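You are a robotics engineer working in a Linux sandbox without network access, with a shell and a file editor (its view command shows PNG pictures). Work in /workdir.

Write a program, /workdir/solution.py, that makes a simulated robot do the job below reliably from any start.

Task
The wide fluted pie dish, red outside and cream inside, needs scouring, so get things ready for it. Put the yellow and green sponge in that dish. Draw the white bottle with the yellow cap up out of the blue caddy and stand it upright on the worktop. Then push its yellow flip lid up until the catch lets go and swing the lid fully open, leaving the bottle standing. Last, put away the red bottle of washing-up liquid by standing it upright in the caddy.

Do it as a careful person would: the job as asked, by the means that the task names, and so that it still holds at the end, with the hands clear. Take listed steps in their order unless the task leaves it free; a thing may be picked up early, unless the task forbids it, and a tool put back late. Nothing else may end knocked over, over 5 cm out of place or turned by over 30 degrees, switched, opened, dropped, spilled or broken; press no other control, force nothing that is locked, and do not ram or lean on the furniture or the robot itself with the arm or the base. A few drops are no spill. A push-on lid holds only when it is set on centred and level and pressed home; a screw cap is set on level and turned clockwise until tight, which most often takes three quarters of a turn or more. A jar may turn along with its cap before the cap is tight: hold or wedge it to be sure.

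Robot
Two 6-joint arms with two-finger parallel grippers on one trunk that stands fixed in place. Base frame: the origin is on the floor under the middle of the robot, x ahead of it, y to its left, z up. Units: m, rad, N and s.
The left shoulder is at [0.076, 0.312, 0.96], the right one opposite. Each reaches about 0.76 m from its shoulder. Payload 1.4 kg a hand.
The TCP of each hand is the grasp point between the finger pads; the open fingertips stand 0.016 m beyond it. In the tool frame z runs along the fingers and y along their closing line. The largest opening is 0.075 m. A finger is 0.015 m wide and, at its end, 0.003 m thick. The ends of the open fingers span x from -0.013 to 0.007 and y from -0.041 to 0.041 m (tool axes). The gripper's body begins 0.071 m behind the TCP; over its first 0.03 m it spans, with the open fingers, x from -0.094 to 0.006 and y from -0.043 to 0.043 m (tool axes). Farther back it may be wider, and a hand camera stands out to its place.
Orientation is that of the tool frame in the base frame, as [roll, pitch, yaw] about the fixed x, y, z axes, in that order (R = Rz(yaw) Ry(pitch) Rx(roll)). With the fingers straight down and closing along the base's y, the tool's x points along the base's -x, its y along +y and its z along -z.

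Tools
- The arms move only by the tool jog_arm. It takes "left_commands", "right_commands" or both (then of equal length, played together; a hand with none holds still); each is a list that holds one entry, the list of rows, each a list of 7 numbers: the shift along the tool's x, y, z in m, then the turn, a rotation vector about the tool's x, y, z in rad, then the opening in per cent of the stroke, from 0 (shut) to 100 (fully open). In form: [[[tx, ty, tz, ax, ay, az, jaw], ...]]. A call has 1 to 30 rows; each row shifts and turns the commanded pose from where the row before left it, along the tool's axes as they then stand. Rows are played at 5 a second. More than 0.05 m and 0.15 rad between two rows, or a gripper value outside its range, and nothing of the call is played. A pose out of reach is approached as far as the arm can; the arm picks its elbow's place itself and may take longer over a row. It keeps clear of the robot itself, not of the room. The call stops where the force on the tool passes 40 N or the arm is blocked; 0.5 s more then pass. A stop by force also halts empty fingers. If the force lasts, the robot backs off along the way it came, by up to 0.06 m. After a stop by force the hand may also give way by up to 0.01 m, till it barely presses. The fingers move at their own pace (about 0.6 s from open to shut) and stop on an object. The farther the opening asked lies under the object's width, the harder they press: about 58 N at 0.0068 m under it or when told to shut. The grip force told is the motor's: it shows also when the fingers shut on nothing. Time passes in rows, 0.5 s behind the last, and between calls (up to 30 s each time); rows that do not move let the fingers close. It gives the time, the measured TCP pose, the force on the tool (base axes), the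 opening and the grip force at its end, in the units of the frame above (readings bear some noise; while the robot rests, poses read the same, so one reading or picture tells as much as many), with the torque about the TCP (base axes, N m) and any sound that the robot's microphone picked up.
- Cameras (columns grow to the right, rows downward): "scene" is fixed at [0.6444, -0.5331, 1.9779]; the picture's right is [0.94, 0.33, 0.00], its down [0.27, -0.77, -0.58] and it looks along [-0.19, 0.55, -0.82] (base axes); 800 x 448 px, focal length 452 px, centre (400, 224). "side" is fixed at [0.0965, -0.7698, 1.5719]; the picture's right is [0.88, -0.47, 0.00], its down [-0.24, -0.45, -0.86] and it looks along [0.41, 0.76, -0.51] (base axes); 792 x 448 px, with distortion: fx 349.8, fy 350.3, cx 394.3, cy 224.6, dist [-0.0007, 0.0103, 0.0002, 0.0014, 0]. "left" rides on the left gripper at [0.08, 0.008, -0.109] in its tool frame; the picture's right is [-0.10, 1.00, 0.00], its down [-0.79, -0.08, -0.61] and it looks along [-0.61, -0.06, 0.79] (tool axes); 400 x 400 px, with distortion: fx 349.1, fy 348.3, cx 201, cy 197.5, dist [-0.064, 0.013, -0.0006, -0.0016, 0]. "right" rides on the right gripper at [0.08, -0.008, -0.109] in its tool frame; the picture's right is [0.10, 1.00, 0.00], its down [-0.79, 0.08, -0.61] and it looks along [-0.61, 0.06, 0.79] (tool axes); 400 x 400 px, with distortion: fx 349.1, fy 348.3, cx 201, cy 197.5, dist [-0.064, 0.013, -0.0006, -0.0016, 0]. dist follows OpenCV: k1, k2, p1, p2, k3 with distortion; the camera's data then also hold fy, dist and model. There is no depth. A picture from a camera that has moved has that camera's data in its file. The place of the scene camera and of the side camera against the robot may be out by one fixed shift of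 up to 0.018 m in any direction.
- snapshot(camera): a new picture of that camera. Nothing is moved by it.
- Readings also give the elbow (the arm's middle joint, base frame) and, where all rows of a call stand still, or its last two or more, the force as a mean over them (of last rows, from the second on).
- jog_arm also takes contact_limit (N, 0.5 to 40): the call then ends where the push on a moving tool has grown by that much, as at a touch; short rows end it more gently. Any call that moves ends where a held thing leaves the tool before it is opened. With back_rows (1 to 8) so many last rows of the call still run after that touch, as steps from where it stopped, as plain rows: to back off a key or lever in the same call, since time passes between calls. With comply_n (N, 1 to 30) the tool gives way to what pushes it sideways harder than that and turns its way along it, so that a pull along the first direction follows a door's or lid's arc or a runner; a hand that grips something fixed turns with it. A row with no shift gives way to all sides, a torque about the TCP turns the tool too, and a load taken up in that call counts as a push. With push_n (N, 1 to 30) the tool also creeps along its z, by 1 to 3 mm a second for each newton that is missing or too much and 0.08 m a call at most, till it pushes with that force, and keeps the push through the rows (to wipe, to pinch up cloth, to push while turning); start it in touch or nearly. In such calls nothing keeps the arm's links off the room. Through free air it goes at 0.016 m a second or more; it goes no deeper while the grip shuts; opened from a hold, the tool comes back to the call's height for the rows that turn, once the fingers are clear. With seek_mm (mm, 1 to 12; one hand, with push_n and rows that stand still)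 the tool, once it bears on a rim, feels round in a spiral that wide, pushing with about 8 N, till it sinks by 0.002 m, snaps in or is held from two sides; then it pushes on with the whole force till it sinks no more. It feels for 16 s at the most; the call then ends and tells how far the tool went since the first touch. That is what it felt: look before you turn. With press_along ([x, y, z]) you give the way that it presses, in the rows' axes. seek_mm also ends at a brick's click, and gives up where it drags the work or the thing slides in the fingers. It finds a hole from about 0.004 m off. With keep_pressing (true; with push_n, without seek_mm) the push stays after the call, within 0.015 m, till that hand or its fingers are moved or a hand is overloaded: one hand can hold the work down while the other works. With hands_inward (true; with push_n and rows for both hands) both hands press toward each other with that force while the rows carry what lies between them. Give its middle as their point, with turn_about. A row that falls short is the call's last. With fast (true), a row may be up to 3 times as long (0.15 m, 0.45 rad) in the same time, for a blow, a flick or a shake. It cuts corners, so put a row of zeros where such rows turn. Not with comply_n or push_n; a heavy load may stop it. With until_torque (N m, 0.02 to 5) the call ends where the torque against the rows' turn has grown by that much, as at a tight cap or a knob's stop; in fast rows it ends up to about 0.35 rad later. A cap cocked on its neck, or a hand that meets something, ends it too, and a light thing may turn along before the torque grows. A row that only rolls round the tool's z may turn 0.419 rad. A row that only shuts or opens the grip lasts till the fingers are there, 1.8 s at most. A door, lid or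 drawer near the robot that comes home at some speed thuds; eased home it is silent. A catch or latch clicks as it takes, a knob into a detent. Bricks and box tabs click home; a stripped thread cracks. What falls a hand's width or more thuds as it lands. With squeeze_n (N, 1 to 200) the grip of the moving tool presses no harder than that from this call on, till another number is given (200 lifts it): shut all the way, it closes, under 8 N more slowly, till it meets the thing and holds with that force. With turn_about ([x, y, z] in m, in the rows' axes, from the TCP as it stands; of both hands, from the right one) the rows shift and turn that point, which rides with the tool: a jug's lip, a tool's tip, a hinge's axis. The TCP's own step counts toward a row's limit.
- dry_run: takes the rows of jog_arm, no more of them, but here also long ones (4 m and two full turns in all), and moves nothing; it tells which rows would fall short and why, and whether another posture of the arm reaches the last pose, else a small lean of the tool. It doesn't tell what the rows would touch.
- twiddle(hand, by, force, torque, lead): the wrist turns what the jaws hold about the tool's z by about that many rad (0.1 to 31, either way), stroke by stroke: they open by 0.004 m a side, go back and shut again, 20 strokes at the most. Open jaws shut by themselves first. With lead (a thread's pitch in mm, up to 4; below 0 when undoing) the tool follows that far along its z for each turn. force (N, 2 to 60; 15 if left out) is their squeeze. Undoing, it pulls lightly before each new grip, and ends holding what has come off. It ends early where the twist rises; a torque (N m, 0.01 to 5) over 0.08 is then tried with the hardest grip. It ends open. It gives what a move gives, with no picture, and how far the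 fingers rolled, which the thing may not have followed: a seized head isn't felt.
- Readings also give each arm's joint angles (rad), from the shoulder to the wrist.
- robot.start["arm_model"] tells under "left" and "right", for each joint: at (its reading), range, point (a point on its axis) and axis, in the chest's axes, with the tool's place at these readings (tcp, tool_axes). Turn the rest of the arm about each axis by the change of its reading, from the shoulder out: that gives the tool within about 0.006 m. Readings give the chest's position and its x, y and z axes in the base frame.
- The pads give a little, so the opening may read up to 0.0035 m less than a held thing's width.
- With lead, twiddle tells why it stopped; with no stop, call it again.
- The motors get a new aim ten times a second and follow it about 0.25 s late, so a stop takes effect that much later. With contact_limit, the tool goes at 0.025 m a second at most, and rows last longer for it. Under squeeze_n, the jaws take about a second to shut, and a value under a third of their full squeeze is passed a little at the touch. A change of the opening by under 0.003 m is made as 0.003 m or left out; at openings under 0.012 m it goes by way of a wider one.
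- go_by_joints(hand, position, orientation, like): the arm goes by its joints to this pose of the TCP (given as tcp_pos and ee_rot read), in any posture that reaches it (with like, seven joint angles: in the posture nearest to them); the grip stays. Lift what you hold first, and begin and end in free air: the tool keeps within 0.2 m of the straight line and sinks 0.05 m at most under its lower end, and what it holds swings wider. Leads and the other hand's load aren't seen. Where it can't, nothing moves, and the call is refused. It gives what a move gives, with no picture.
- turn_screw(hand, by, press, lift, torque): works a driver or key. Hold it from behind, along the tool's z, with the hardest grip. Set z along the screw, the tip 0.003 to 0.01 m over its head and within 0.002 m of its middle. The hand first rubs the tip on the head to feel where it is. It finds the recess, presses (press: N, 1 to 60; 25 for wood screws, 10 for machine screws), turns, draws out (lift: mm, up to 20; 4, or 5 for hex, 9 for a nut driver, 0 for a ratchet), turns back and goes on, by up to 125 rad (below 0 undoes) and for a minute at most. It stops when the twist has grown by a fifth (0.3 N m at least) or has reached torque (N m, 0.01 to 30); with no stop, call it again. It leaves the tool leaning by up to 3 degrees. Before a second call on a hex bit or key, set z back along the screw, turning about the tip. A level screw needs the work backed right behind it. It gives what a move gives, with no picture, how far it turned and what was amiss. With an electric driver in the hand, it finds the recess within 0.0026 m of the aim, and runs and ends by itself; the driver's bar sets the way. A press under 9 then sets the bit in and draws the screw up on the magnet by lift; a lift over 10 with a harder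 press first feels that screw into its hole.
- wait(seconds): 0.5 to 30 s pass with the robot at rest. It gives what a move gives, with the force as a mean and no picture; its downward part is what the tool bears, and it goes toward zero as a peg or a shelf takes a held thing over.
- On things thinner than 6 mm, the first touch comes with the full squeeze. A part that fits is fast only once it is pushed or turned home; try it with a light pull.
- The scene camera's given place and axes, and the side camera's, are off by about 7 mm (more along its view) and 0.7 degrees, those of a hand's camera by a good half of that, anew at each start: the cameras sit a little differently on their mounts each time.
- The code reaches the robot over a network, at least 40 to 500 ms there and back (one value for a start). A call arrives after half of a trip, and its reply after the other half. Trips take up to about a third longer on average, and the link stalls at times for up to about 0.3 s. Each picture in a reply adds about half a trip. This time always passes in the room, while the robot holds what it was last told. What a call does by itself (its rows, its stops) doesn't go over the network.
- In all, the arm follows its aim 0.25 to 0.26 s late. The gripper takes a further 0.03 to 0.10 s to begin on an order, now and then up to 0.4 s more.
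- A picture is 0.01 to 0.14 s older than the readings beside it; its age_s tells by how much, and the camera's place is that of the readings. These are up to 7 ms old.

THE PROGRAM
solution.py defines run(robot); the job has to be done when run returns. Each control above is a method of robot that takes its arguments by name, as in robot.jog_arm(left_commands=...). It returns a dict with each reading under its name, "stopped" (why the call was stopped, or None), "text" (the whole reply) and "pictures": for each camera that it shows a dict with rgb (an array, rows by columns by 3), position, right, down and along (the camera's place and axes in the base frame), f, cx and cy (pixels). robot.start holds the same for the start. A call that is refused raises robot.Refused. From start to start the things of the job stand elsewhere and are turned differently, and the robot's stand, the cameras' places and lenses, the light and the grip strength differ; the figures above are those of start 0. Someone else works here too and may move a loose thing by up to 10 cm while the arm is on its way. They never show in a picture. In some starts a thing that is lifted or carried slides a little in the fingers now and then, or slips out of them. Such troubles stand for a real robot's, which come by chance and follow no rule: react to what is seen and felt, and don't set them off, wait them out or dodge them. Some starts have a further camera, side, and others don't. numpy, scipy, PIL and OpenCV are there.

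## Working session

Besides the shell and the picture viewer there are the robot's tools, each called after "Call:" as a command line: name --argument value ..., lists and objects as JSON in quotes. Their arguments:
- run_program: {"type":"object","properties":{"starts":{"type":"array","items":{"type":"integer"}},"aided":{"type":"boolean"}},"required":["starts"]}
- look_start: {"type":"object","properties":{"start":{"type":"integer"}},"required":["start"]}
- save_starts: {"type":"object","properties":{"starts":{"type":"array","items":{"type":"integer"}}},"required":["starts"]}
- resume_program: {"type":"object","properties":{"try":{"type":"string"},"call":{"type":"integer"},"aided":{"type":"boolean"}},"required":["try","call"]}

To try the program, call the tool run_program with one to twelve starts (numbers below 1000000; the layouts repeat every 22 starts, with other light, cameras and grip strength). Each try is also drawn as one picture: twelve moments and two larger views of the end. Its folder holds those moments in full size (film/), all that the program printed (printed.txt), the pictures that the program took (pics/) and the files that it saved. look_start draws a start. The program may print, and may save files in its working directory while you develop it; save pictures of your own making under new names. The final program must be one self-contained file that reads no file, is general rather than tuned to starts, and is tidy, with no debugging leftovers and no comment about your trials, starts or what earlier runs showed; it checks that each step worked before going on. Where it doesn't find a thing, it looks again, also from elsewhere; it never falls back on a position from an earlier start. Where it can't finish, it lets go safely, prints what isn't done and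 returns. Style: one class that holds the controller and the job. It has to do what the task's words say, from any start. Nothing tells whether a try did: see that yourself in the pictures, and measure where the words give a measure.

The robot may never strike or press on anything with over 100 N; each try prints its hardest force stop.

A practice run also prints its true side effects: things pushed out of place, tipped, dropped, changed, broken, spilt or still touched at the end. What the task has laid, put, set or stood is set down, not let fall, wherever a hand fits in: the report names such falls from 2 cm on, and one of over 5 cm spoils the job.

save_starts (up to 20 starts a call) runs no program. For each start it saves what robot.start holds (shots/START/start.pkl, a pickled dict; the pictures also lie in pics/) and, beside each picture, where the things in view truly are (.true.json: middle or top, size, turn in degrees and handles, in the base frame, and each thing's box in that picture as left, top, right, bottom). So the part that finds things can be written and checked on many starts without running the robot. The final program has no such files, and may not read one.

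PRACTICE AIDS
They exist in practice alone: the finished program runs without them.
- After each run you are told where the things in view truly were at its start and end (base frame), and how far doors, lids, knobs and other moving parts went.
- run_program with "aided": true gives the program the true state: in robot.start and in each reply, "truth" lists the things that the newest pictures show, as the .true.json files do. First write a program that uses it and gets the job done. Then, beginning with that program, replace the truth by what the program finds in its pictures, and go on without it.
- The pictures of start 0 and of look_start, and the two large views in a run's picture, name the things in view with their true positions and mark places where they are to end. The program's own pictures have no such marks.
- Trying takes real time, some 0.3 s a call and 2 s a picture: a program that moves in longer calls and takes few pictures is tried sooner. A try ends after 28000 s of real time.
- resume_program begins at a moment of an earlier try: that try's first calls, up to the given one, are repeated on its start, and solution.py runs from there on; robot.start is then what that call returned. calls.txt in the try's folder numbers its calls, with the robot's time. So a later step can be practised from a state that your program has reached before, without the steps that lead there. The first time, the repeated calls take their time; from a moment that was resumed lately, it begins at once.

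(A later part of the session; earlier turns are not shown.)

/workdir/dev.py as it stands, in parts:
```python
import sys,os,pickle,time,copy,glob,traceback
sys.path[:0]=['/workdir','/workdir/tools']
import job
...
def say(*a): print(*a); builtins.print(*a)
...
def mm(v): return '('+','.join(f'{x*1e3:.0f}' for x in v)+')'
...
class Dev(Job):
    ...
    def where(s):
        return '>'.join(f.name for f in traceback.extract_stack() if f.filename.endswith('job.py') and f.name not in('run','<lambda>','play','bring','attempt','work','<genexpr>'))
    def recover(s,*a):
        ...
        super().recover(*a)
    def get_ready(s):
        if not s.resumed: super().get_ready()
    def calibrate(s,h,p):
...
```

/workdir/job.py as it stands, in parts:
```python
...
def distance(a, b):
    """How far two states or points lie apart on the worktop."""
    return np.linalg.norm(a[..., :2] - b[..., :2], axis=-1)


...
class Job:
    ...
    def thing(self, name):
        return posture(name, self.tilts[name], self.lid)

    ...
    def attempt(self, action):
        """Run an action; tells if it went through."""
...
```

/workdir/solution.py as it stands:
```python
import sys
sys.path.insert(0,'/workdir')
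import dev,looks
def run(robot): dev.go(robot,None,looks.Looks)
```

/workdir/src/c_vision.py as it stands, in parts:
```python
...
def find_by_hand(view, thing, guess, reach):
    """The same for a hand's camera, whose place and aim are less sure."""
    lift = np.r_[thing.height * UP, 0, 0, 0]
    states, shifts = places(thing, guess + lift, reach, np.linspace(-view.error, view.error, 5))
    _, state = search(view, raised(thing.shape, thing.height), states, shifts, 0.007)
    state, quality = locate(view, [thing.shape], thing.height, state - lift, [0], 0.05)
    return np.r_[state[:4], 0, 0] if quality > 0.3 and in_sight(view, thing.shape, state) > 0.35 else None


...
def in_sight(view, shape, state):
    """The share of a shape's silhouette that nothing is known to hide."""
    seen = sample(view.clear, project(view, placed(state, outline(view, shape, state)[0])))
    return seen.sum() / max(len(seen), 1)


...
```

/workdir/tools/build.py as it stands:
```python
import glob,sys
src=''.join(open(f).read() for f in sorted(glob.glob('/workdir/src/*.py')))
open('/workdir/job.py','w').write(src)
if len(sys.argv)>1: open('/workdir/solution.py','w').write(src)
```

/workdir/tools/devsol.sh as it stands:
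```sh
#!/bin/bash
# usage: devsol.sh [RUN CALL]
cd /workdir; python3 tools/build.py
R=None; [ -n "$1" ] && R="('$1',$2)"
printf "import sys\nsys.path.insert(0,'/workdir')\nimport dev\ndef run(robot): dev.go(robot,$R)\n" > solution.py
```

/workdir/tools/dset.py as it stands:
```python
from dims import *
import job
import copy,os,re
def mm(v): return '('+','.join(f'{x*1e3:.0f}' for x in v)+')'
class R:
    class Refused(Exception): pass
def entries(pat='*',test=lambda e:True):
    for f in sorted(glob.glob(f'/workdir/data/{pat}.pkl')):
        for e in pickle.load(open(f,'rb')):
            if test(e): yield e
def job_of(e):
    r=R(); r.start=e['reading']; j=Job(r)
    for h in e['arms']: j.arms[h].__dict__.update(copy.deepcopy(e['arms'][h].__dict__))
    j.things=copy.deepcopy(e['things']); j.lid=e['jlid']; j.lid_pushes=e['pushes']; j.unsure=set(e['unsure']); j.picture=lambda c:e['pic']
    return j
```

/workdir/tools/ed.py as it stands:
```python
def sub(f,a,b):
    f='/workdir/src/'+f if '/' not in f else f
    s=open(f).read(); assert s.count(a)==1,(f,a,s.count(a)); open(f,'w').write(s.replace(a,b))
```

```bash
cd /workdir; cat src/z4_steps.py
```

```text
    # ---- handling

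    def close_in(self, hand, name, pose_on, near=0.045, height=None):
        """Bring the open hand to a pose on a thing, which pose_on gives from its state, looking again on the way."""
        arm = self.arms[hand]

        def wanted():
            pose = pose_on(self.known(hand, name))
            ahead = unit(np.cross(pose[:3, 1], UP))
            return frame(pose[:3, 3], turn(ahead * (arm.lean @ ahead)) @ pose[:3, :3])

        arm.lean = np.zeros(3)
        self.travel(hand, backed(wanted(), near + 0.05))
        if self.survey() > 0.025:
            raise RuntimeError('something has been moved')
        change = self.sight(hand, name, 0.06, height)
        if np.linalg.norm(change[:2]) > 0.06 or abs(change[3]) > 25 * DEG:
            raise RuntimeError(f'the {name} is not as it was expected')
        for _ in range(3):
            self.line(hand, backed(wanted(), near))
            if np.linalg.norm(self.sight(hand, name, 0.025, height)[:3]) < 0.008:
                break
        self.line(hand, wanted(), 0.012, np.zeros(3))
        if np.linalg.norm(self.miss(hand)[:2]) > 0.012:
            raise RuntimeError(f'the {hand} hand does not get to the {name}')

    def shut_on(self, hand, name, width, squeeze):
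        self.doubt(name)
        self.jaws(hand, 0, squeeze)
        if abs(self.gap(hand) - width) > 0.3 * width:
            raise RuntimeError(f'the {hand} hand has missed the {name}')

    def pick_up(self, plan):
        name, hand, _ = plan.legs[0]
        arm, thing, choice = self.arms[hand], self.thing(name), plan.choice[:4]
        if name == 'sponge':
            choice[0] = nearest(choice[0], self.things[name][3])
        self.close_in(hand, name, lambda state: grip_on(thing, state, choice))
        self.shut_on(hand, name, thing.width, thing.squeeze)
        start, state = self.target(hand), self.known(hand, name)
        arm.holds, arm.grip = name, held_as(thing, state, choice) @ np.linalg.inv(grip_on(thing, state, choice)) @ start
        arm.spot = carried(np.linalg.inv(arm.grip), thing.middle * UP[None])[0]
        self.bear(hand, thing.weight)
        self.line(hand, shifted(start, 0.025 * UP), 0.005, -thing.weight * UP)
        self.learn(hand)
        self.line(hand, shifted(start, SITES[self.site_of(name)].lift * UP), 0.015)

    def set_down(self, legs):
        """Carry what is held to the first leg's site and stand it there."""
        name, hand, site = legs[0]
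        arm = self.arms[hand]
        self.survey()
        for _ in range(3):
            plan = self.plan(*legs)
            if plan.margin < -0.003:
                raise RuntimeError(f'there is no room to set the {name} down')
            hover, end = landing(name, site, self.origin(hand, self.things, site), arm.grip, plan.choice[4:9])
            self.travel(hand, hover @ arm.grip)
            if self.survey() < 0.008:
                break
        self.settle(hand, 0.004)
        for pose in straight(hover, end, 6)[[1, 4]]:
            self.line(hand, pose @ arm.grip, 0.012, arm.force)
            if self.miss(hand)[2] > 0.025:
                self.line(hand, hover @ arm.grip, 0.015, arm.force)
                raise RuntimeError(f'the {name} has met something on its way down')
        self.lower(hand, end @ arm.grip)
        self.let_go(hand)

    def lower(self, hand, pose):
        """Ease the hand down to a pose and a little beyond, and hand the load over to what it has met."""
        self.line(hand, shifted(pose, -0.015 * UP), 0.006, 0.6 * self.arms[hand].force)
        self.line(hand, shifted(self.target(hand), self.miss(hand) * UP), 0.006, np.zeros(3))

    def let_go(self, hand):
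        """Open the hand, draw it back, look whether what it had has stayed there, and park it."""
        arm, name, had = self.arms[hand], self.arms[hand].holds, self.grips(hand)
        if name:
            self.put(name, self.held_state(hand))
        arm.holds = arm.grip = None
        self.bear(hand, 0.0)
        self.jaws(hand, STROKE)
        if self.target(hand)[0, 3] > EDGE - 0.04:
            ways = np.linspace(0, 0.09, 7)
            poses = backed(self.target(hand), ways[:, None])
            margins = self.margin(hand, inverse(hand, poses), STROKE, self.blocks(hand, self.things), 0, FINGERS)
            self.line(hand, poses[np.argmax(np.minimum(margins, 0.02) + 0.1 * ways)], 0.015)
        if had:
            self.attempt(lambda: self.sight(hand, name, 0.025))
        self.park(hand)

    def bring(self, name, site, aside=()):
        """Take a thing one leg further on its way to a site."""
        plan = self.best_plan(name, site, aside)
        self.legs = plan.legs
        self.pick_up(plan)
        self.set_down(plan.legs)

    def stand_up(self, name):
        """Take a tipped bottle lightly by its cap and raise it onto its foot."""
        plans = {hand: self.choose(lambda choices: self.rate_raising(hand, name, choices), RAISING_CHOICES) for hand in BASE}
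        hand, plan = min(plans.items(), key=lambda item: item[1].cost)
        if plan.margin < -0.003:
            raise RuntimeError(f'there is no room to stand the {name} up')
        thing = self.thing(name)
        plan.choice[0] = nearest(plan.choice[0], self.things[name][3] + np.pi / 2)
        self.close_in(hand, name, lambda state: raising(thing, state, plan.choice, 0)[1])
        self.shut_on(hand, name, thing.width, 15)
        self.arms[hand].spot = np.array(thing.spot)
        steps = [raising(thing, self.known(hand, name), plan.choice, part) for part in np.linspace(0, 1, 25)]
        goals = inverse(hand, np.array([tool for _, tool in steps]))
        self.play(hand, goals[1:5], -0.45 * thing.weight * UP)
        self.play(hand, goals[5:], np.zeros(3))
        self.things[name], self.tilts[name] = state_of(steps[-1][0]) - self.shift(hand), 0
        self.let_go(hand)

    # ---- the flip lid

    def lid_is_open(self):
        return self.lid_swung and self.lid > 135 * DEG

    def open_lid(self):
        """Hold the white bottle with the left hand, and pop its lid and swing it open with the right fingertips."""
        name = 'white bottle'
        plan = self.choose(lambda choices: (self.lid_margins(self.things, choices), lid_dislike(choices)), LID_CHOICES)
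        if plan.margin < 0.003:
            return self.bring(name, 'worktop', ['red bottle'])

        def touch(*point_and_pitch):
            self.things[name][3] = np.arctan2(-self.pose('left')[0, 1], self.pose('left')[1, 1])
            return touching(self.known('right', name), plan.choice, *point_and_pitch)

        self.close_in('left', name, lambda state: holding(state, plan.choice), 0.075, plan.choice[0])
        self.shut_on('left', name, 0.046, THINGS[name].squeeze)
        self.jaws('right', 0)
        self.arms['right'].spot = np.array(NAIL)
        self.travel('right', touch([0, -0.085, 0.21]))
        self.sight('right', name, 0.05)
        for _ in range(5):
            if self.lid_is_open():
                break
            if self.lid < 15 * DEG:
                self.pop_lid(touch)
            else:
                self.swing_lid(touch)
            self.line('right', touch([0, -0.055, 0.21]))
            self.sight('right', name, 0.012)
        self.line('right', touch([0, -0.085, 0.22]))
        self.park('right')
        self.jaws('right', STROKE)
        self.let_go('left')

    def pop_lid(self, touch):
        """Set the fingertips against the collar under the tab and push up, harder and harder, until they come free."""
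        for _ in range(3):
            self.line('right', touch([0, -0.033, 0.199]), 0.012)
            self.settle('right', 0.002)
            if np.linalg.norm(self.sight('right', 'white bottle', 0.012)[:3]) < 0.004:
                break
        arm, ahead, push = self.arms['right'], self.target('right')[:3, 2], 12 if self.lid_pushes else 9.5
        self.line('right', touch([0, -0.019, 0.199]), 0.005, -1.5 * ahead)
        self.lid_pushes += 1
        goals = [inverse('right', touch([0, -0.018, 0.204]))] * 20
        self.attempt(lambda: self.play('right', goals, -push * UP - (1.5 + 0.2 * push) * ahead))
        arm.goal, arm.force = self.joints('right'), np.zeros(3)
        self.line('right', shifted(self.pose('right'), -0.035 * ahead), force=np.zeros(3))

    def swing_lid(self, touch):
        """Reach under the raised lid and follow its arc to a little past its stop."""
        angles = np.linspace(np.clip(self.lid - 25 * DEG, 8 * DEG, 25 * DEG), 165 * DEG, 18)
        point, pitch = lid_arc(angles[0])
        self.line('right', touch(point - [0, 0.012, 0], pitch), 0.01)
        self.play('right', [inverse('right', touch(*lid_arc(angle))) for angle in angles], np.zeros(3))
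        self.lid_swung = True
        self.line('right', touch([0, 0.01, 0.255], 25 * DEG), 0.012)
        self.line('right', touch([0, -0.04, 0.24]))

    # ---- the job

    def get_ready(self):
        calibrated = {hand: self.calibrate(hand, self.robot.start['pictures'][hand]) for hand in BASE}
        for hand in BASE:
            self.line(hand, frame([EDGE - 0.09, self.pose(hand)[1, 3], 1.0], pointing(0.0, 80 * DEG)))
            if not calibrated[hand]:
                self.swing(hand, inverse(hand, facing(hand)), inverse(hand, facing(hand, 0.26, 0.34, -10 * DEG)))
                self.calibrate(hand, self.picture(hand))
            self.swing(hand, inverse(hand, facing(hand)))

    def steps_left(self):
        """The steps that are not known to be done, each with its action."""
        sure = set(THINGS) - self.unsure if len(self.things) == len(THINGS) else ()
        sites = {name: self.site_of(name) for name in sure}
        steps = [
            ('stand the white bottle up again', lambda: self.stand_up('white bottle'), not self.tilts['white bottle']),
            ('stand the red bottle up again', lambda: self.stand_up('red bottle'), not self.tilts['red bottle']),
            ('put the sponge in the dish', lambda: self.bring('sponge', 'dish', ['red bottle']),
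             sites.get('sponge') == 'dish' and distance(self.things['sponge'], self.things['dish']) < 0.065),
            ('stand the white bottle on the worktop', lambda: self.bring('white bottle', 'worktop', ['red bottle']),
             sites.get('white bottle') == 'worktop'),
            ('open the flip lid', self.open_lid, self.lid_is_open()),
            ('stand the red bottle in the caddy', lambda: self.bring('red bottle', 'caddy'),
             sites.get('red bottle') == 'caddy')]
        return [(text, action) for text, action, done in steps if not done]

    def work(self):
        """See how things stand and do the first step that is left, until none is."""
        if self.usual_offset is None:
            self.register()
        self.take_stock()
        for _ in range(10):
            steps = self.steps_left()
            if not steps:
                return
            text, action = steps[0]
            print('Next:', text)
            action()
            self.take_stock()

    def recover(self, failures):
        """After a mishap, draw back the empty hands and set down what is still held: where it was to go; if that
        fails, anywhere on the worktop; and if that fails too, right where it is."""
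        for hand in ('right', 'left'):
            if not self.grips(hand):
                self.relax(hand)
                self.forget(hand)
                self.let_go(hand)
        for hand, arm in self.arms.items():
            if arm.holds and failures < 3:
                self.attempt(lambda: self.line(hand, shifted(self.target(hand), 0.02 * UP)))
                self.set_down([(arm.holds, hand, 'worktop')] if failures else self.legs)
            elif arm.holds:
                height = (self.target(hand) @ np.linalg.inv(arm.grip))[2, 3] - arm.offset[2] - TOP
                self.attempt(lambda: self.lower(hand, shifted(self.target(hand), -height * UP)))
                self.let_go(hand)

    def attempt(self, action):
        """Run an action; tells if it went through."""
        try:
            action()
        except (RuntimeError, self.robot.Refused) as trouble:
            print('Trouble:', trouble)
            return False
        return True

    def run(self):
        self.attempt(self.get_ready)
        for _ in range(15):
            if self.attempt(self.work) or not any(self.attempt(lambda: self.recover(count)) for count in range(5)):
                break
        steps = [text for text, _ in self.steps_left()]
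        print('Not done: ' + '; '.join(steps) if steps else 'The job is done.')


def run(robot):
    Job(robot).run()
```

```bash
cd /workdir; cat tools/ed.py; cat > /tmp/e1.py <<'EOF'
import sys; sys.path.insert(0,'/workdir/tools')
from ed import sub
sub('c_vision.py','''    """The same for a hand's camera, whose place and aim are less sure."""''','''    """The same for a hand's camera, whose place and aim are less sure, and which tells little of far things."""''')
sub('c_vision.py','''    return np.r_[state[:4], 0, 0] if quality > 0.3 and in_sight(view, thing.shape, state) > 0.35 else None
''','''    plain = distance(state, view.position) < 0.6 and in_sight(view, thing.shape, state) > 0.35
    return np.r_[state[:4], 0, 0] if plain and quality > 0.3 else None
''')
sub('z4_steps.py','''        except (RuntimeError, self.robot.Refused) as trouble:
''','''        except Exception as trouble:
''')
EOF
python3 /tmp/e1.py; cat tools/lf2.py
```

```text
def sub(f,a,b):
    f='/workdir/src/'+f if '/' not in f else f
    s=open(f).read(); assert s.count(a)==1,(f,a,s.count(a)); open(f,'w').write(s.replace(a,b))
"""lf2.py PAT NAMES [thorough]: replay every wide hand search (look_for views) for the things"""
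from dset import *
of=job.find_by_hand; ims=[]; rng=np.random.default_rng(1)
def f2(v,th,g,*a):
    r=of(v,th,g,*a); got.append((th,r,0)); return r

for e in entries(sys.argv[1],lambda e:e['cam']!='scene' and 'name' not in e and e['call']>5):
  for name in sys.argv[2].split(','):
    name=dict(s='sponge',w='white bottle',r='red bottle',c='caddy',d='dish')[name]
    j=job_of(e); h=e['cam']; T=e['T']; got=[]
    if name not in T or len(j.things)<5: continue
    j.unsure={name}; j.things[name]=j.things[name]+np.r_[level(rng.uniform(0,7))*rng.uniform(0,0.1),0,0,0]
    v=j.hand_view(h); v.position,v.error=v.position-j.arms[h].offset,0.025; t=time.time()
    true=T[name]-np.r_[j.arms[h].offset,0,0,0]; vis=job.in_sight(j.screened(v,name),job.posture(name,0,j.lid).shape,true)
    r=j.recognise(j.screened(v,name),name,f2,[0] if name[0] in 'rw' else THINGS[name].tilts)
    if r is None and vis<0.4: continue
    print(len(ims),e['run'],e['call'],h[0],name[0],f'vis {vis:.2f}',None if r is None else (mm((r[0]-true)[:3]),r[1]),[(th.tilt,round(float(q),2),None if s is None else round(float(coverage(v,th.shape,s)))) for th,s,q in got],f'{time.time()-t:.0f}s',flush=True)
    im=draw(v,[] if r is None else [(job.posture(name,r[1],j.lid).shape,r[0])],1); im=cv2.resize(im,None,fx=0.55,fy=0.55,interpolation=cv2.INTER_AREA); cv2.putText(im,str(len(ims)),(5,210),0,0.7,(255,0,255),2); ims.append(im)
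mont(ims,8,f'/workdir/view/p{sys.argv[2][0]}.png')
```

```bash
cd /workdir; python3 - <<'EOF'
s=open('dev.py').read()
s=s.replace("    def get_ready(s):\n","""    def attempt(s,action):
        def act():
            try: action()
            except Exception as e:
                if not isinstance(e,(RuntimeError,s.robot.Refused)): say('BUG',traceback.format_exc())
                raise
        return super().attempt(act)
    def get_ready(s):
""").replace("'attempt','work'","'attempt','act','work'")
open('dev.py','w').write(s)
s=open('tools/lf2.py').read()
s=s.replace("(mm((r[0]-true)[:3]),r[1])","(mm((r[0]-true)[:3]),r[1],round(float(distance(r[0],v.position)),2))")
open('tools/lf2.py','w').write(s)
EOF
python3 tools/build.py; cd tools; export OMP_NUM_THREADS=1; (timeout 500 python3 lf2.py '037*' w > /tmp/w.txt 2>&1 &) ; timeout 500 python3 lf2.py '037*' r > /tmp/r.txt 2>&1; sleep 5; cat /tmp/w.txt /tmp/r.txt
```

```text
0 037_start1 13 r w vis 1.00 None [(0, 0.0, None), (0, 0.0, None)] 2s
1 037_start1 15 r w vis 1.00 None [(0, 0.0, None), (0, 0.0, None)] 4s
2 037_start1 18 l w vis 0.69 ('(-6,-1,5)', 0, 0.37) [(0, 0.0, 5664), (0, 0.0, 5686)] 4s
3 037_start1 20 l w vis 0.60 ('(-3,-6,11)', 0, 0.38) [(0, 0.0, 6865)] 2s
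4 037_start12 13 r w vis 0.94 ('(7,0,34)', 0, 0.52) [(0, 0.0, 3038), (0, 0.0, 3030)] 3s
5 037_start12 15 r w vis 0.92 ('(-4,-3,38)', 0, 0.5) [(0, 0.0, 2656), (0, 0.0, 2587)] 3s
6 037_start12 18 l w vis 0.53 ('(-1,2,16)', 0, 0.35) [(0, 0.0, 6345)] 1s
7 037_start12 20 l w vis 0.59 ('(-3,-3,14)', 0, 0.35) [(0, 0.0, 6161), (0, 0.0, 6164)] 3s
8 037_start19 13 r w vis 0.81 ('(-1,1,12)', 0, 0.51) [(0, 0.0, 3422)] 1s
9 037_start19 15 r w vis 0.88 ('(8,13,7)', 0, 0.5) [(0, 0.0, 2728), (0, 0.0, 2690)] 2s
10 037_start19 18 l w vis 0.43 ('(3,4,17)', 0, 0.33) [(0, 0.0, 7631)] 2s
11 037_start19 20 l w vis 0.56 ('(-4,-1,7)', 0, 0.32) [(0, 0.0, 7130), (0, 0.0, 7118)] 5s
12 037_start5 13 r w vis 1.00 None [(0, 0.0, None), (0, 0.0, None)] 4s
13 037_start5 15 r w vis 0.85 None [(0, 0.0, None), (0, 0.0, None)] 3s
14 037_start5 18 l w vis 0.60 ('(-11,-2,25)', 0, 0.38) [(0, 0.0, 5755)] 1s
15 037_start5 20 l w vis 0.64 ('(-6,-12,29)', 0, 0.38) [(0, 0.0, 5388), (0, 0.0, 5380)] 4s
0 037_start1 11 r r vis 0.33 ('(0,-7,22)', 0, 0.26) [(0, 0.0, 9481), (0, 0.0, None)] 14s
1 037_start1 13 r r vis 0.37 ('(-8,0,15)', 0, 0.24) [(0, 0.0, 6143), (0, 0.0, None)] 13s
2 037_start1 22 l r vis 0.87 ('(-28,27,16)', 0, 0.45) [(0, 0.0, 3288), (0, 0.0, None)] 9s
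3 037_start12 11 r r vis 0.45 ('(-6,-6,20)', 0, 0.26) [(0, 0.0, None), (0, 0.0, 7622)] 24s
4 037_start12 13 r r vis 0.17 ('(89,9,-3)', 0, 0.36) [(0, 0.0, 3530), (0, 0.0, None)] 29s
5 037_start12 22 l r vis 1.00 ('(-2,-11,29)', 0, 0.58) [(0, 0.0, 1954), (0, 0.0, 2293)] 5s
6 037_start19 11 r r vis 0.52 ('(-11,-4,6)', 0, 0.3) [(0, 0.0, 8083), (0, 0.0, 8133)] 9s
7 037_start19 13 r r vis 0.47 ('(-4,2,2)', 0, 0.3) [(0, 0.0, 6225)] 2s
8 037_start19 20 l r vis 0.64 ('(12,-8,28)', 0, 0.53) [(0, 0.0, 3943), (0, 0.0, 3651)] 7s
9 037_start19 22 l r vis 0.88 ('(2,-2,15)', 0, 0.5) [(0, 0.0, 3230), (0, 0.0, 3217)] 8s
10 037_start5 11 r r vis 0.39 ('(0,2,13)', 0, 0.25) [(0, 0.0, 6460), (0, 0.0, None)] 16s
11 037_start5 22 l r vis 1.00 ('(-21,0,42)', 0, 0.55) [(0, 0.0, 2213), (0, 0.0, None)] 10s
```

```bash
cd /workdir; cp -r src src_v38; tools/devsol.sh; cat solution.py
```

```text
import sys
sys.path.insert(0,'/workdir')
import dev
def run(robot): dev.go(robot,None)
```

Call:
run_program --starts '[40,41,42,43,44,45,46,47,48,49,50,51]' --aided true

```text
start 40: the program ran to its end; ended at 288 s after 138 calls; force stops 0; side effects: none; picture: runs/038_start40/film.png
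truly, at the start (base frame, m): sponge middle [0.421, -0.024, 0.939]; pie dish middle [0.682, -0.205, 0.945], turned 90.0 degrees; cream cleaner middle [0.541, 0.204, 1.03], turned -90.0 degrees; main worktop top [0.74, -0.06, 0.923], turned -90.0 degrees; cream cleaner flip lid middle [0.541, 0.204, 1.137], turned to -0.0 degrees (shut 0.0, open 150.0); washing-up liquid middle [0.416, -0.158, 1.035], turned -121.0 degrees; carry caddy middle [0.6, 0.294, 1.028], turned -90.0 degrees; grey-blue bowl middle [0.55, -0.496, 0.965], turned -90.0 degrees; cutlery drawer middle [0.575, 0.499, 0.718], slid to 0.0 (shut 0.0, open 0.42)
truly, at the end (base frame, m): sponge middle [0.678, -0.199, 0.946]; pie dish middle [0.682, -0.205, 0.945], turned 90.0 degrees; cream cleaner middle [0.421, -0.105, 1.026], turned -85.0 degrees; main worktop top [0.74, -0.06, 0.923], turned -90.0 degrees; cream cleaner flip lid middle [0.461, -0.101, 1.137], turned to 150.0 degrees (shut 0.0, open 150.0); washing-up liquid middle [0.538, 0.298, 1.039], turned -76.0 degrees; carry caddy middle [0.6, 0.294, 1.028], turned -90.0 degrees; grey-blue bowl middle [0.55, -0.496, 0.965], turned -90.0 degrees
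truly, parts that move: cream cleaner flip lid turns from 0 (shut) to 150 (open) degrees: -0 at the start, -0 to 150 on the way, 150 at the end; cutlery drawer slides from 0 (shut) to 420 (open) mm: 0 at the start, 0 to 0 on the way, 0 at the end; front lid clip turns from 0 (shut) to 90 (open) degrees: 0 at the start, 0 to 0 on the way, 0 at the end; right lid clip turns from 0 (shut) to 90 (open) degrees: 0 at the start, 0 to 0 on the way, 0 at the end; left lid clip turns from 0 (shut) to 90 (open) degrees: 0 at the start, 0 to 0 on the way, 0 at the end; back lid clip turns from 0 (shut) to 90 (open) degrees: 0 at the start, 0 to 0 on the way, 0 at the end
Next: put the sponge in the dish
Next: put the sponge in the dish
Next: stand the white bottle on the worktop
Next: open the flip lid
Next: stand the red bottle in the caddy
The job is done.

start 41: the program ran to its end; ended at 389 s after 174 calls; force stops 0; side effects: none; picture: runs/038_start41/film.png
truly, at the start (base frame, m): sponge middle [0.453, -0.027, 0.939]; pie dish middle [0.644, -0.247, 0.945], turned 0.0 degrees; cream cleaner middle [0.478, 0.15, 1.03], turned -90.0 degrees; main worktop top [0.74, -0.16, 0.923], turned -90.0 degrees; cream cleaner flip lid middle [0.478, 0.15, 1.137], turned to -0.0 degrees (shut 0.0, open 150.0); washing-up liquid middle [0.467, -0.177, 1.035], turned -92.0 degrees; carry caddy middle [0.537, 0.24, 1.028], turned -90.0 degrees; grey-blue bowl middle [0.487, -0.55, 0.965], turned -90.0 degrees; kitchen scale tare button middle [0.626, -0.595, 0.942], slid to -0.0 (shut 0.0, open 0.002)
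truly, at the end (base frame, m): sponge middle [0.623, -0.258, 0.946]; pie dish middle [0.644, -0.247, 0.945], turned 0.0 degrees; cream cleaner middle [0.441, -0.124, 1.026], turned -64.0 degrees; main worktop top [0.74, -0.16, 0.923], turned -90.0 degrees; cream cleaner flip lid middle [0.477, -0.107, 1.137], turned to 150.0 degrees (shut 0.0, open 150.0); washing-up liquid middle [0.474, 0.238, 1.039], turned -56.0 degrees; carry caddy middle [0.537, 0.24, 1.028], turned -90.0 degrees; grey-blue bowl middle [0.487, -0.55, 0.965], turned -90.0 degrees
truly, parts that move: cream cleaner flip lid turns from 0 (shut) to 150 (open) degrees: -0 at the start, -0 to 150 on the way, 150 at the end; kitchen scale tare button slides from 0 (shut) to 2 (open) mm: -0 at the start, -0 to -0 on the way, -0 at the end; cutlery drawer slides from 0 (shut) to 420 (open) mm: 0 at the start, 0 to 0 on the way, 0 at the end; oven function knob turns from 0 (shut) to 315 (open) degrees: 135 at the start, 135 to 135 on the way, 135 at the end; front lid clip turns from 0 (shut) to 90 (open) degrees: 0 at the start, 0 to 0 on the way, 0 at the end; left lid clip turns from 0 (shut) to 90 (open) degrees: 0 at the start, 0 to 0 on the way, 0 at the end; right lid clip turns from 0 (shut) to 90 (open) degrees: 0 at the start, 0 to 0 on the way, 0 at the end
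[9] look_for sponge
Next: put the sponge in the dish
  !!stopped 21 stopped in row 1 (right hand): the held thing left the tool; the commanded pose is now the measured one
Trouble: the right arm stopped: stopped in row 1 (right hand): the held thing left the tool; the commanded pose is now the measured one
Next: put the sponge in the dish
Next: put the sponge in the dish
Next: stand the white bottle on the worktop
Next: open the flip lid
Next: stand the red bottle in the caddy
The job is done.

start 42: the program ran to its end; ended at 260 s after 120 calls; force stops 0; side effects: none; picture: runs/038_start42/film.png
truly, at the start (base frame, m): sponge middle [0.427, 0.017, 0.939]; pie dish middle [0.709, -0.003, 0.945], turned 84.0 degrees; cream cleaner middle [0.475, 0.25, 1.03], turned -90.0 degrees; main worktop top [0.74, -0.06, 0.923], turned -90.0 degrees; cream cleaner flip lid middle [0.475, 0.25, 1.137], turned to -0.0 degrees (shut 0.0, open 150.0); washing-up liquid middle [0.43, -0.205, 1.035], turned -150.0 degrees; carry caddy middle [0.534, 0.34, 1.028], turned -90.0 degrees; grey-blue bowl middle [0.484, -0.45, 0.965], turned -90.0 degrees
truly, at the end (base frame, m): sponge middle [0.686, -0.013, 0.946]; pie dish middle [0.709, -0.003, 0.945], turned 84.0 degrees; cream cleaner middle [0.428, 0.006, 1.026], turned -54.0 degrees; main worktop top [0.74, -0.06, 0.923], turned -90.0 degrees; cream cleaner flip lid middle [0.46, 0.029, 1.137], turned to 150.0 degrees (shut 0.0, open 150.0); washing-up liquid middle [0.469, 0.347, 1.039], turned -102.0 degrees; carry caddy middle [0.534, 0.34, 1.028], turned -90.0 degrees; grey-blue bowl middle [0.484, -0.45, 0.965], turned -90.0 degrees
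truly, parts that move: cream cleaner flip lid turns from 0 (shut) to 150 (open) degrees: -0 at the start, -0 to 150 on the way, 150 at the end; cutlery drawer slides from 0 (shut) to 420 (open) mm: 0 at the start, 0 to 0 on the way, 0 at the end; front lid clip turns from 0 (shut) to 90 (open) degrees: 0 at the start, 0 to 0 on the way, 0 at the end; left lid clip turns from 0 (shut) to 90 (open) degrees: 0 at the start, 0 to 0 on the way, 0 at the end; right lid clip turns from 0 (shut) to 90 (open) degrees: 0 at the start, 0 to 0 on the way, 0 at the end; back lid clip turns from 0 (shut) to 90 (open) degrees: 0 at the start, 0 to 0 on the way, 0 at the end
Next: put the sponge in the dish
Next: stand the white bottle on the worktop
Next: open the flip lid
Next: stand the red bottle in the caddy
The job is done.

start 43: the program ran to its end; ended at 299 s after 147 calls; force stops 0; side effects: none; picture: runs/038_start43/film.png
truly, at the start (base frame, m): sponge middle [0.41, -0.056, 0.939]; pie dish middle [0.653, -0.323, 0.945], turned 85.0 degrees; cream cleaner middle [0.541, 0.094, 1.03], turned -90.0 degrees; main worktop top [0.74, -0.26, 0.923], turned -90.0 degrees; cream cleaner flip lid middle [0.541, 0.094, 1.137], turned to -0.0 degrees (shut 0.0, open 150.0); washing-up liquid middle [0.46, -0.254, 1.035], turned 61.0 degrees; carry caddy middle [0.6, 0.184, 1.028], turned -90.0 degrees; cutlery drawer middle [0.575, 0.299, 0.718], slid to 0.0 (shut 0.0, open 0.42); grey-blue bowl middle [0.55, -0.606, 0.965], turned -90.0 degrees; left crockery cupboard door middle [0.409, -0.276, 0.462], turned to 0.0 degrees (shut 0.0, open 100.0)
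truly, at the end (base frame, m): sponge middle [0.649, -0.325, 0.946]; pie dish middle [0.653, -0.323, 0.945], turned 85.0 degrees; cream cleaner middle [0.42, -0.077, 1.026], turned -67.0 degrees; main worktop top [0.74, -0.26, 0.923], turned -90.0 degrees; cream cleaner flip lid middle [0.456, -0.062, 1.137], turned to 150.0 degrees (shut 0.0, open 150.0); washing-up liquid middle [0.523, 0.2, 1.039], turned 96.0 degrees; carry caddy middle [0.6, 0.184, 1.028], turned -90.0 degrees
truly, parts that move: cream cleaner flip lid turns from 0 (shut) to 150 (open) degrees: -0 at the start, -0 to 150 on the way, 150 at the end; cutlery drawer slides from 0 (shut) to 420 (open) mm: 0 at the start, 0 to 0 on the way, 0 at the end; left crockery cupboard door turns from 0 (shut) to 100 (open) degrees: 0 at the start, 0 to 0 on the way, 0 at the end; front lid clip turns from 0 (shut) to 90 (open) degrees: 0 at the start, 0 to 0 on the way, 0 at the end; right lid clip turns from 0 (shut) to 90 (open) degrees: 0 at the start, 0 to 0 on the way, 0 at the end; left lid clip turns from 0 (shut) to 90 (open) degrees: 0 at the start, 0 to 0 on the way, 0 at the end; back lid clip turns from 0 (shut) to 90 (open) degrees: 0 at the start, 0 to 0 on the way, 0 at the end
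Next: put the sponge in the dish
Trouble: the right hand has missed the sponge
Next: put the sponge in the dish
Trouble: the right hand has missed the sponge
Next: put the sponge in the dish
Next: stand the white bottle on the worktop
Next: open the flip lid
Next: stand the red bottle in the caddy
The job is done.

start 44: the program ran to its end; ended at 344 s after 157 calls; force stops 0; side effects: cream cleaner tipped; picture: runs/038_start44/film.png
truly, at the start (base frame, m): sponge middle [0.463, -0.034, 0.939]; pie dish middle [0.662, -0.099, 0.945], turned -92.0 degrees; cream cleaner middle [0.502, 0.15, 1.03], turned -90.0 degrees; main worktop top [0.74, -0.16, 0.923], turned -90.0 degrees; cream cleaner flip lid middle [0.502, 0.15, 1.137], turned to -0.0 degrees (shut 0.0, open 150.0); washing-up liquid middle [0.459, -0.249, 1.035], turned -48.0 degrees; carry caddy middle [0.561, 0.24, 1.028], turned -90.0 degrees; grey-blue bowl middle [0.511, -0.55, 0.965], turned -90.0 degrees
truly, at the end (base frame, m): sponge middle [0.664, -0.112, 0.946]; pie dish middle [0.666, -0.101, 0.945], turned -92.0 degrees; cream cleaner middle [0.51, -0.01, 0.946], turned -67.0 degrees; main worktop top [0.74, -0.16, 0.923], turned -90.0 degrees; cream cleaner flip lid middle [0.609, 0.033, 0.946], turned to 0.0 degrees (shut 0.0, open 150.0); washing-up liquid middle [0.495, 0.242, 1.039], turned -30.0 degrees; carry caddy middle [0.561, 0.246, 1.028], turned -89.0 degrees; grey-blue bowl middle [0.511, -0.55, 0.965], turned -90.0 degrees
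truly, parts that move: cream cleaner flip lid turns from 0 (shut) to 150 (open) degrees: -0 at the start, -0 to 150 on the way, 0 at the end; cutlery drawer slides from 0 (shut) to 420 (open) mm: 0 at the start, 0 to 0 on the way, 0 at the end; front lid clip turns from 0 (shut) to 90 (open) degrees: 0 at the start, 0 to 0 on the way, 0 at the end; right lid clip turns from 0 (shut) to 90 (open) degrees: 0 at the start, 0 to 0 on the way, 0 at the end; left lid clip turns from 0 (shut) to 90 (open) degrees: 0 at the start, 0 to 0 on the way, 0 at the end; back lid clip turns from 0 (shut) to 90 (open) degrees: 0 at the start, 0 to 0 on the way, 0 at the end
Next: put the sponge in the dish
Next: stand the white bottle on the worktop
[57] look_for red bottle
Next: open the flip lid
Next: stand the red bottle in the caddy
  [101] MOVED cream cleaner (78,39,-26) 54
  [102] MOVED cream cleaner (2,24,-54) 90
Next: stand the white bottle up again
Trouble: the white bottle is not as it was expected
Next: stand the white bottle up again
Trouble: there is no room to stand the white bottle up
Next: stand the white bottle up again
Trouble: there is no room to stand the white bottle up
Next: stand the white bottle up again
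Trouble: there is no room to stand the white bottle up
Next: stand the white bottle up again
Trouble: there is no room to stand the white bottle up
Next: stand the white bottle up again
Trouble: there is no room to stand the white bottle up
Next: stand the white bottle up again
Trouble: there is no room to stand the white bottle up
too many troubles

start 45: the program ran to its end; ended at 287 s after 113 calls; force stops 0; side effects: none; picture: runs/038_start45/film.png
truly, at the start (base frame, m): sponge middle [0.412, -0.03, 0.939]; pie dish middle [0.653, -0.165, 0.945], turned -88.0 degrees; cream cleaner middle [0.541, 0.198, 1.03], turned -90.0 degrees; main worktop top [0.74, -0.06, 0.923], turned -90.0 degrees; cream cleaner flip lid middle [0.541, 0.198, 1.137], turned to -0.0 degrees (shut 0.0, open 150.0); washing-up liquid middle [0.421, -0.188, 1.035], turned -99.0 degrees; carry caddy middle [0.6, 0.288, 1.028], turned -90.0 degrees; grey-blue bowl middle [0.55, -0.502, 0.965], turned -90.0 degrees; cutlery drawer middle [0.575, 0.499, 0.718], slid to 0.0 (shut 0.0, open 0.42)
truly, at the end (base frame, m): sponge middle [0.658, -0.173, 0.946]; pie dish middle [0.653, -0.165, 0.945], turned -88.0 degrees; cream cleaner middle [0.452, 0.015, 1.026], turned -60.0 degrees; main worktop top [0.74, -0.06, 0.923], turned -90.0 degrees; cream cleaner flip lid middle [0.487, 0.035, 1.137], turned to 149.9 degrees (shut 0.0, open 150.0); washing-up liquid middle [0.534, 0.279, 1.039], turned -77.0 degrees; carry caddy middle [0.6, 0.288, 1.028], turned -90.0 degrees; grey-blue bowl middle [0.55, -0.502, 0.965], turned -90.0 degrees
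truly, parts that move: cream cleaner flip lid turns from 0 (shut) to 150 (open) degrees: -0 at the start, -0 to 149.9 on the way, 149.9 at the end; cutlery drawer slides from 0 (shut) to 420 (open) mm: 0 at the start, 0 to 0 on the way, 0 at the end; front lid clip turns from 0 (shut) to 90 (open) degrees: 0 at the start, 0 to 0 on the way, 0 at the end; right lid clip turns from 0 (shut) to 90 (open) degrees: 0 at the start, 0 to 0 on the way, 0 at the end; left lid clip turns from 0 (shut) to 90 (open) degrees: 0 at the start, 0 to 0 on the way, 0 at the end; back lid clip turns from 0 (shut) to 90 (open) degrees: 0 at the start, 0 to 0 on the way, 0 at the end
Next: put the sponge in the dish
Next: stand the white bottle on the worktop
Next: open the flip lid
Next: stand the red bottle in the caddy
The job is done.

start 46: the program ran to its end; ended at 376 s after 167 calls; force stops 0; side effects: cream cleaner tipped; picture: runs/038_start46/film.png
truly, at the start (base frame, m): sponge middle [0.43, -0.088, 0.939]; pie dish middle [0.673, -0.19, 0.945], turned -123.0 degrees; cream cleaner middle [0.541, 0.098, 1.03], turned -90.0 degrees; main worktop top [0.74, -0.16, 0.923], turned -90.0 degrees; cream cleaner flip lid middle [0.541, 0.098, 1.137], turned to -0.0 degrees (shut 0.0, open 150.0); washing-up liquid middle [0.418, -0.248, 1.035], turned -22.0 degrees; carry caddy middle [0.6, 0.188, 1.028], turned -90.0 degrees; cutlery drawer middle [0.575, 0.399, 0.718], slid to 0.0 (shut 0.0, open 0.42); grey-blue bowl middle [0.55, -0.602, 0.965], turned -90.0 degrees
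truly, at the end (base frame, m): sponge middle [0.652, -0.173, 0.946]; pie dish middle [0.673, -0.19, 0.945], turned -123.0 degrees; cream cleaner middle [0.528, -0.049, 0.946], turned -65.0 degrees; main worktop top [0.74, -0.16, 0.923], turned -90.0 degrees; cream cleaner flip lid middle [0.625, -0.003, 0.946], turned to 0.0 degrees (shut 0.0, open 150.0); washing-up liquid middle [0.54, 0.106, 1.039], turned -20.0 degrees; carry caddy middle [0.601, 0.19, 1.028], turned -89.0 degrees
truly, parts that move: cream cleaner flip lid turns from 0 (shut) to 150 (open) degrees: -0 at the start, -0 to 150 on the way, 0 at the end; cutlery drawer slides from 0 (shut) to 420 (open) mm: 0 at the start, 0 to 0 on the way, 0 at the end; front lid clip turns from 0 (shut) to 90 (open) degrees: 0 at the start, 0 to 0 on the way, 0 at the end; right lid clip turns from 0 (shut) to 90 (open) degrees: 0 at the start, 0 to 0 on the way, 0 at the end; left lid clip turns from 0 (shut) to 90 (open) degrees: 0 at the start, 0 to 0 on the way, 0 at the end; back lid clip turns from 0 (shut) to 90 (open) degrees: 0 at the start, 0 to 0 on the way, 0 at the end
Next: put the sponge in the dish
Next: put the sponge in the dish
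Next: stand the white bottle on the worktop
Next: open the flip lid
Next: stand the white bottle up again
  [114] MOVED cream cleaner (62,50,-53) 73
  [115] MOVED cream cleaner (6,7,-27) 90
Trouble: something has been moved
Next: stand the red bottle in the caddy
Next: stand the white bottle up again
Trouble: something has been moved
The job is done.

start 47: the program ran to its end; ended at 290 s after 143 calls; force stops 0; side effects: none; picture: runs/038_start47/film.png
truly, at the start (base frame, m): sponge middle [0.437, -0.038, 0.939]; pie dish middle [0.704, -0.153, 0.945], turned -156.0 degrees; cream cleaner middle [0.541, 0.226, 1.03], turned -90.0 degrees; main worktop top [0.74, -0.06, 0.923], turned -90.0 degrees; cream cleaner flip lid middle [0.541, 0.226, 1.137], turned to -0.0 degrees (shut 0.0, open 150.0); washing-up liquid middle [0.405, -0.201, 1.035], turned 142.0 degrees; carry caddy middle [0.6, 0.316, 1.028], turned -90.0 degrees; grey-blue bowl middle [0.55, -0.474, 0.965], turned -90.0 degrees; cutlery drawer middle [0.575, 0.499, 0.718], slid to 0.0 (shut 0.0, open 0.42)
truly, at the end (base frame, m): sponge middle [0.703, -0.154, 0.946]; pie dish middle [0.704, -0.153, 0.945], turned -156.0 degrees; cream cleaner middle [0.429, -0.098, 1.026], turned -82.0 degrees; main worktop top [0.74, -0.06, 0.923], turned -90.0 degrees; cream cleaner flip lid middle [0.468, -0.093, 1.137], turned to 150.0 degrees (shut 0.0, open 150.0); washing-up liquid middle [0.54, 0.319, 1.039], turned -106.0 degrees; carry caddy middle [0.6, 0.316, 1.028], turned -90.0 degrees; grey-blue bowl middle [0.55, -0.474, 0.965], turned -90.0 degrees
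truly, parts that move: cream cleaner flip lid turns from 0 (shut) to 150 (open) degrees: -0 at the start, -0 to 150 on the way, 150 at the end; cutlery drawer slides from 0 (shut) to 420 (open) mm: 0 at the start, 0 to 0 on the way, 0 at the end; front lid clip turns from 0 (shut) to 90 (open) degrees: 0 at the start, 0 to 0 on the way, 0 at the end; left lid clip turns from 0 (shut) to 90 (open) degrees: 0 at the start, 0 to 0 on the way, 0 at the end; right lid clip turns from 0 (shut) to 90 (open) degrees: 0 at the start, 0 to 0 on the way, 0 at the end; back lid clip turns from 0 (shut) to 90 (open) degrees: 0 at the start, 0 to 0 on the way, 0 at the end
Next: put the sponge in the dish
Next: put the sponge in the dish
Next: stand the white bottle on the worktop
Next: open the flip lid
Next: stand the red bottle in the caddy
The job is done.

start 48: the program ran to its end; ended at 291 s after 137 calls; force stops 0; side effects: none; picture: runs/038_start48/film.png
truly, at the start (base frame, m): sponge middle [0.447, 0.02, 0.939]; pie dish middle [0.672, -0.093, 0.945], turned -162.0 degrees; cream cleaner middle [0.493, 0.2, 1.03], turned -90.0 degrees; main worktop top [0.74, -0.11, 0.923], turned -90.0 degrees; cream cleaner flip lid middle [0.493, 0.2, 1.137], turned to -0.0 degrees (shut 0.0, open 150.0); washing-up liquid middle [0.417, -0.193, 1.035], turned -167.0 degrees; carry caddy middle [0.552, 0.29, 1.028], turned -90.0 degrees; grey-blue bowl middle [0.502, -0.5, 0.965], turned -90.0 degrees
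truly, at the end (base frame, m): sponge middle [0.656, -0.09, 0.946]; pie dish middle [0.672, -0.093, 0.945], turned -162.0 degrees; cream cleaner middle [0.449, -0.036, 1.026], turned -59.0 degrees; main worktop top [0.74, -0.11, 0.923], turned -90.0 degrees; cream cleaner flip lid middle [0.483, -0.016, 1.137], turned to 150.0 degrees (shut 0.0, open 150.0); washing-up liquid middle [0.49, 0.305, 1.039], turned -135.0 degrees; carry caddy middle [0.552, 0.29, 1.028], turned -90.0 degrees; grey-blue bowl middle [0.502, -0.5, 0.965], turned -90.0 degrees
truly, parts that move: cream cleaner flip lid turns from 0 (shut) to 150 (open) degrees: -0 at the start, -0 to 150 on the way, 150 at the end; cutlery drawer slides from 0 (shut) to 420 (open) mm: 0 at the start, 0 to 0 on the way, 0 at the end; front lid clip turns from 0 (shut) to 90 (open) degrees: 0 at the start, 0 to 0 on the way, 0 at the end; right lid clip turns from 0 (shut) to 90 (open) degrees: 0 at the start, 0 to 0 on the way, 0 at the end; left lid clip turns from 0 (shut) to 90 (open) degrees: 0 at the start, 0 to 0 on the way, 0 at the end; back lid clip turns from 0 (shut) to 90 (open) degrees: 0 at the start, 0 to 0 on the way, 0 at the end
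Next: put the sponge in the dish
Next: put the sponge in the dish
Next: stand the white bottle on the worktop
Next: open the flip lid
Next: stand the red bottle in the caddy
The job is done.

start 49: the program ran to its end; ended at 408 s after 160 calls; force stops 0; side effects: none; picture: runs/038_start49/film.png
truly, at the start (base frame, m): sponge middle [0.414, -0.078, 0.939]; pie dish middle [0.684, -0.297, 0.945], turned 107.0 degrees; cream cleaner middle [0.541, 0.134, 1.03], turned -90.0 degrees; main worktop top [0.74, -0.16, 0.923], turned -90.0 degrees; cream cleaner flip lid middle [0.541, 0.134, 1.137], turned to -0.0 degrees (shut 0.0, open 150.0); washing-up liquid middle [0.429, -0.289, 1.035], turned 172.0 degrees; carry caddy middle [0.6, 0.224, 1.028], turned -90.0 degrees; grey-blue bowl middle [0.55, -0.566, 0.965], turned -90.0 degrees; cutlery drawer middle [0.575, 0.399, 0.718], slid to 0.0 (shut 0.0, open 0.42)
truly, at the end (base frame, m): sponge middle [0.676, -0.262, 0.963]; pie dish middle [0.684, -0.297, 0.945], turned 106.0 degrees; cream cleaner middle [0.447, -0.096, 1.026], turned -69.0 degrees; main worktop top [0.74, -0.16, 0.923], turned -90.0 degrees; cream cleaner flip lid middle [0.484, -0.082, 1.137], turned to 150.0 degrees (shut 0.0, open 150.0); washing-up liquid middle [0.523, 0.103, 1.039], turned 135.0 degrees; carry caddy middle [0.6, 0.224, 1.028], turned -90.0 degrees; grey-blue bowl middle [0.55, -0.566, 0.965], turned -90.0 degrees
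truly, parts that move: cream cleaner flip lid turns from 0 (shut) to 150 (open) degrees: -0 at the start, -0 to 150 on the way, 150 at the end; cutlery drawer slides from 0 (shut) to 420 (open) mm: 0 at the start, 0 to 0 on the way, 0 at the end; front lid clip turns from 0 (shut) to 90 (open) degrees: 0 at the start, 0 to 0 on the way, 0 at the end; left lid clip turns from 0 (shut) to 90 (open) degrees: 0 at the start, 0 to 0 on the way, 0 at the end; right lid clip turns from 0 (shut) to 90 (open) degrees: 0 at the start, 0 to 0 on the way, 0 at the end; back lid clip turns from 0 (shut) to 90 (open) degrees: 0 at the start, 0 to 0 on the way, 0 at the end
[9] look_for sponge
Next: put the sponge in the dish
Next: put the sponge in the dish
  [42] MOVED sponge (18,-18,17) None
Trouble: the right hand has missed the sponge
[51] look_for sponge
Next: put the sponge in the dish
Next: stand the white bottle on the worktop
Next: open the flip lid
Next: stand the red bottle in the caddy
The job is done.

start 50: the program ran to its end; ended at 257 s after 113 calls; force stops 0; side effects: none; picture: runs/038_start50/film.png
truly, at the start (base frame, m): sponge middle [0.411, -0.125, 0.939]; pie dish middle [0.742, -0.341, 0.945], turned -94.0 degrees; cream cleaner middle [0.541, 0.103, 1.03], turned -90.0 degrees; main worktop top [0.74, -0.16, 0.923], turned -90.0 degrees; cream cleaner flip lid middle [0.541, 0.103, 1.137], turned to -0.0 degrees (shut 0.0, open 150.0); washing-up liquid middle [0.508, -0.249, 1.035], turned 34.0 degrees; carry caddy middle [0.6, 0.193, 1.028], turned -90.0 degrees; cutlery drawer middle [0.575, 0.399, 0.718], slid to 0.0 (shut 0.0, open 0.42); grey-blue bowl middle [0.55, -0.597, 0.965], turned -90.0 degrees
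truly, at the end (base frame, m): sponge middle [0.752, -0.334, 0.946]; pie dish middle [0.742, -0.341, 0.945], turned -95.0 degrees; cream cleaner middle [0.438, -0.114, 1.026], turned -59.0 degrees; main worktop top [0.74, -0.16, 0.923], turned -90.0 degrees; cream cleaner flip lid middle [0.472, -0.094, 1.137], turned to 150.0 degrees (shut 0.0, open 150.0); washing-up liquid middle [0.536, 0.119, 1.039], turned 71.0 degrees; carry caddy middle [0.6, 0.193, 1.028], turned -90.0 degrees
truly, parts that move: cream cleaner flip lid turns from 0 (shut) to 150 (open) degrees: -0 at the start, -0 to 150 on the way, 150 at the end; cutlery drawer slides from 0 (shut) to 420 (open) mm: 0 at the start, 0 to 0 on the way, 0 at the end; right lid clip turns from 0 (shut) to 90 (open) degrees: 0 at the start, 0 to 0 on the way, 0 at the end; front lid clip turns from 0 (shut) to 90 (open) degrees: 0 at the start, 0 to 0 on the way, 0 at the end; back lid clip turns from 0 (shut) to 90 (open) degrees: 0 at the start, 0 to 0 on the way, 0 at the end; left lid clip turns from 0 (shut) to 90 (open) degrees: 0 at the start, 0 to 0 on the way, 0 at the end
Next: put the sponge in the dish
Next: stand the white bottle on the worktop
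Next: open the flip lid
Next: stand the red bottle in the caddy
The job is done.

start 51: the program ran to its end; ended at 258 s after 118 calls; force stops 0; side effects: none; picture: runs/038_start51/film.png
truly, at the start (base frame, m): sponge middle [0.408, 0.067, 0.939]; pie dish middle [0.705, -0.071, 0.945], turned 6.0 degrees; cream cleaner middle [0.541, 0.201, 1.03], turned -90.0 degrees; main worktop top [0.74, -0.06, 0.923], turned -90.0 degrees; cream cleaner flip lid middle [0.541, 0.201, 1.137], turned to -0.0 degrees (shut 0.0, open 150.0); washing-up liquid middle [0.512, -0.247, 1.035], turned 93.0 degrees; carry caddy middle [0.6, 0.291, 1.028], turned -90.0 degrees; grey-blue bowl middle [0.55, -0.499, 0.965], turned -90.0 degrees; cutlery drawer middle [0.575, 0.499, 0.718], slid to 0.0 (shut 0.0, open 0.42)
truly, at the end (base frame, m): sponge middle [0.692, -0.066, 0.946]; pie dish middle [0.705, -0.071, 0.945], turned 6.0 degrees; cream cleaner middle [0.438, -0.115, 1.026], turned -81.0 degrees; main worktop top [0.74, -0.06, 0.923], turned -90.0 degrees; cream cleaner flip lid middle [0.477, -0.109, 1.137], turned to 150.0 degrees (shut 0.0, open 150.0); washing-up liquid middle [0.531, 0.19, 1.039], turned 116.0 degrees; carry caddy middle [0.6, 0.291, 1.028], turned -90.0 degrees; grey-blue bowl middle [0.55, -0.499, 0.965], turned -90.0 degrees
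truly, parts that move: cream cleaner flip lid turns from 0 (shut) to 150 (open) degrees: -0 at the start, -0 to 150 on the way, 150 at the end; cutlery drawer slides from 0 (shut) to 420 (open) mm: 0 at the start, 0 to 0 on the way, 0 at the end; front lid clip turns from 0 (shut) to 90 (open) degrees: 0 at the start, 0 to 0 on the way, 0 at the end; right lid clip turns from 0 (shut) to 90 (open) degrees: 0 at the start, 0 to 0 on the way, 0 at the end; left lid clip turns from 0 (shut) to 90 (open) degrees: 0 at the start, 0 to 0 on the way, 0 at the end; back lid clip turns from 0 (shut) to 90 (open) degrees: 0 at the start, 0 to 0 on the way, 0 at the end
Next: put the sponge in the dish
Next: stand the white bottle on the worktop
Next: open the flip lid
Next: stand the red bottle in the caddy
The job is done.
```

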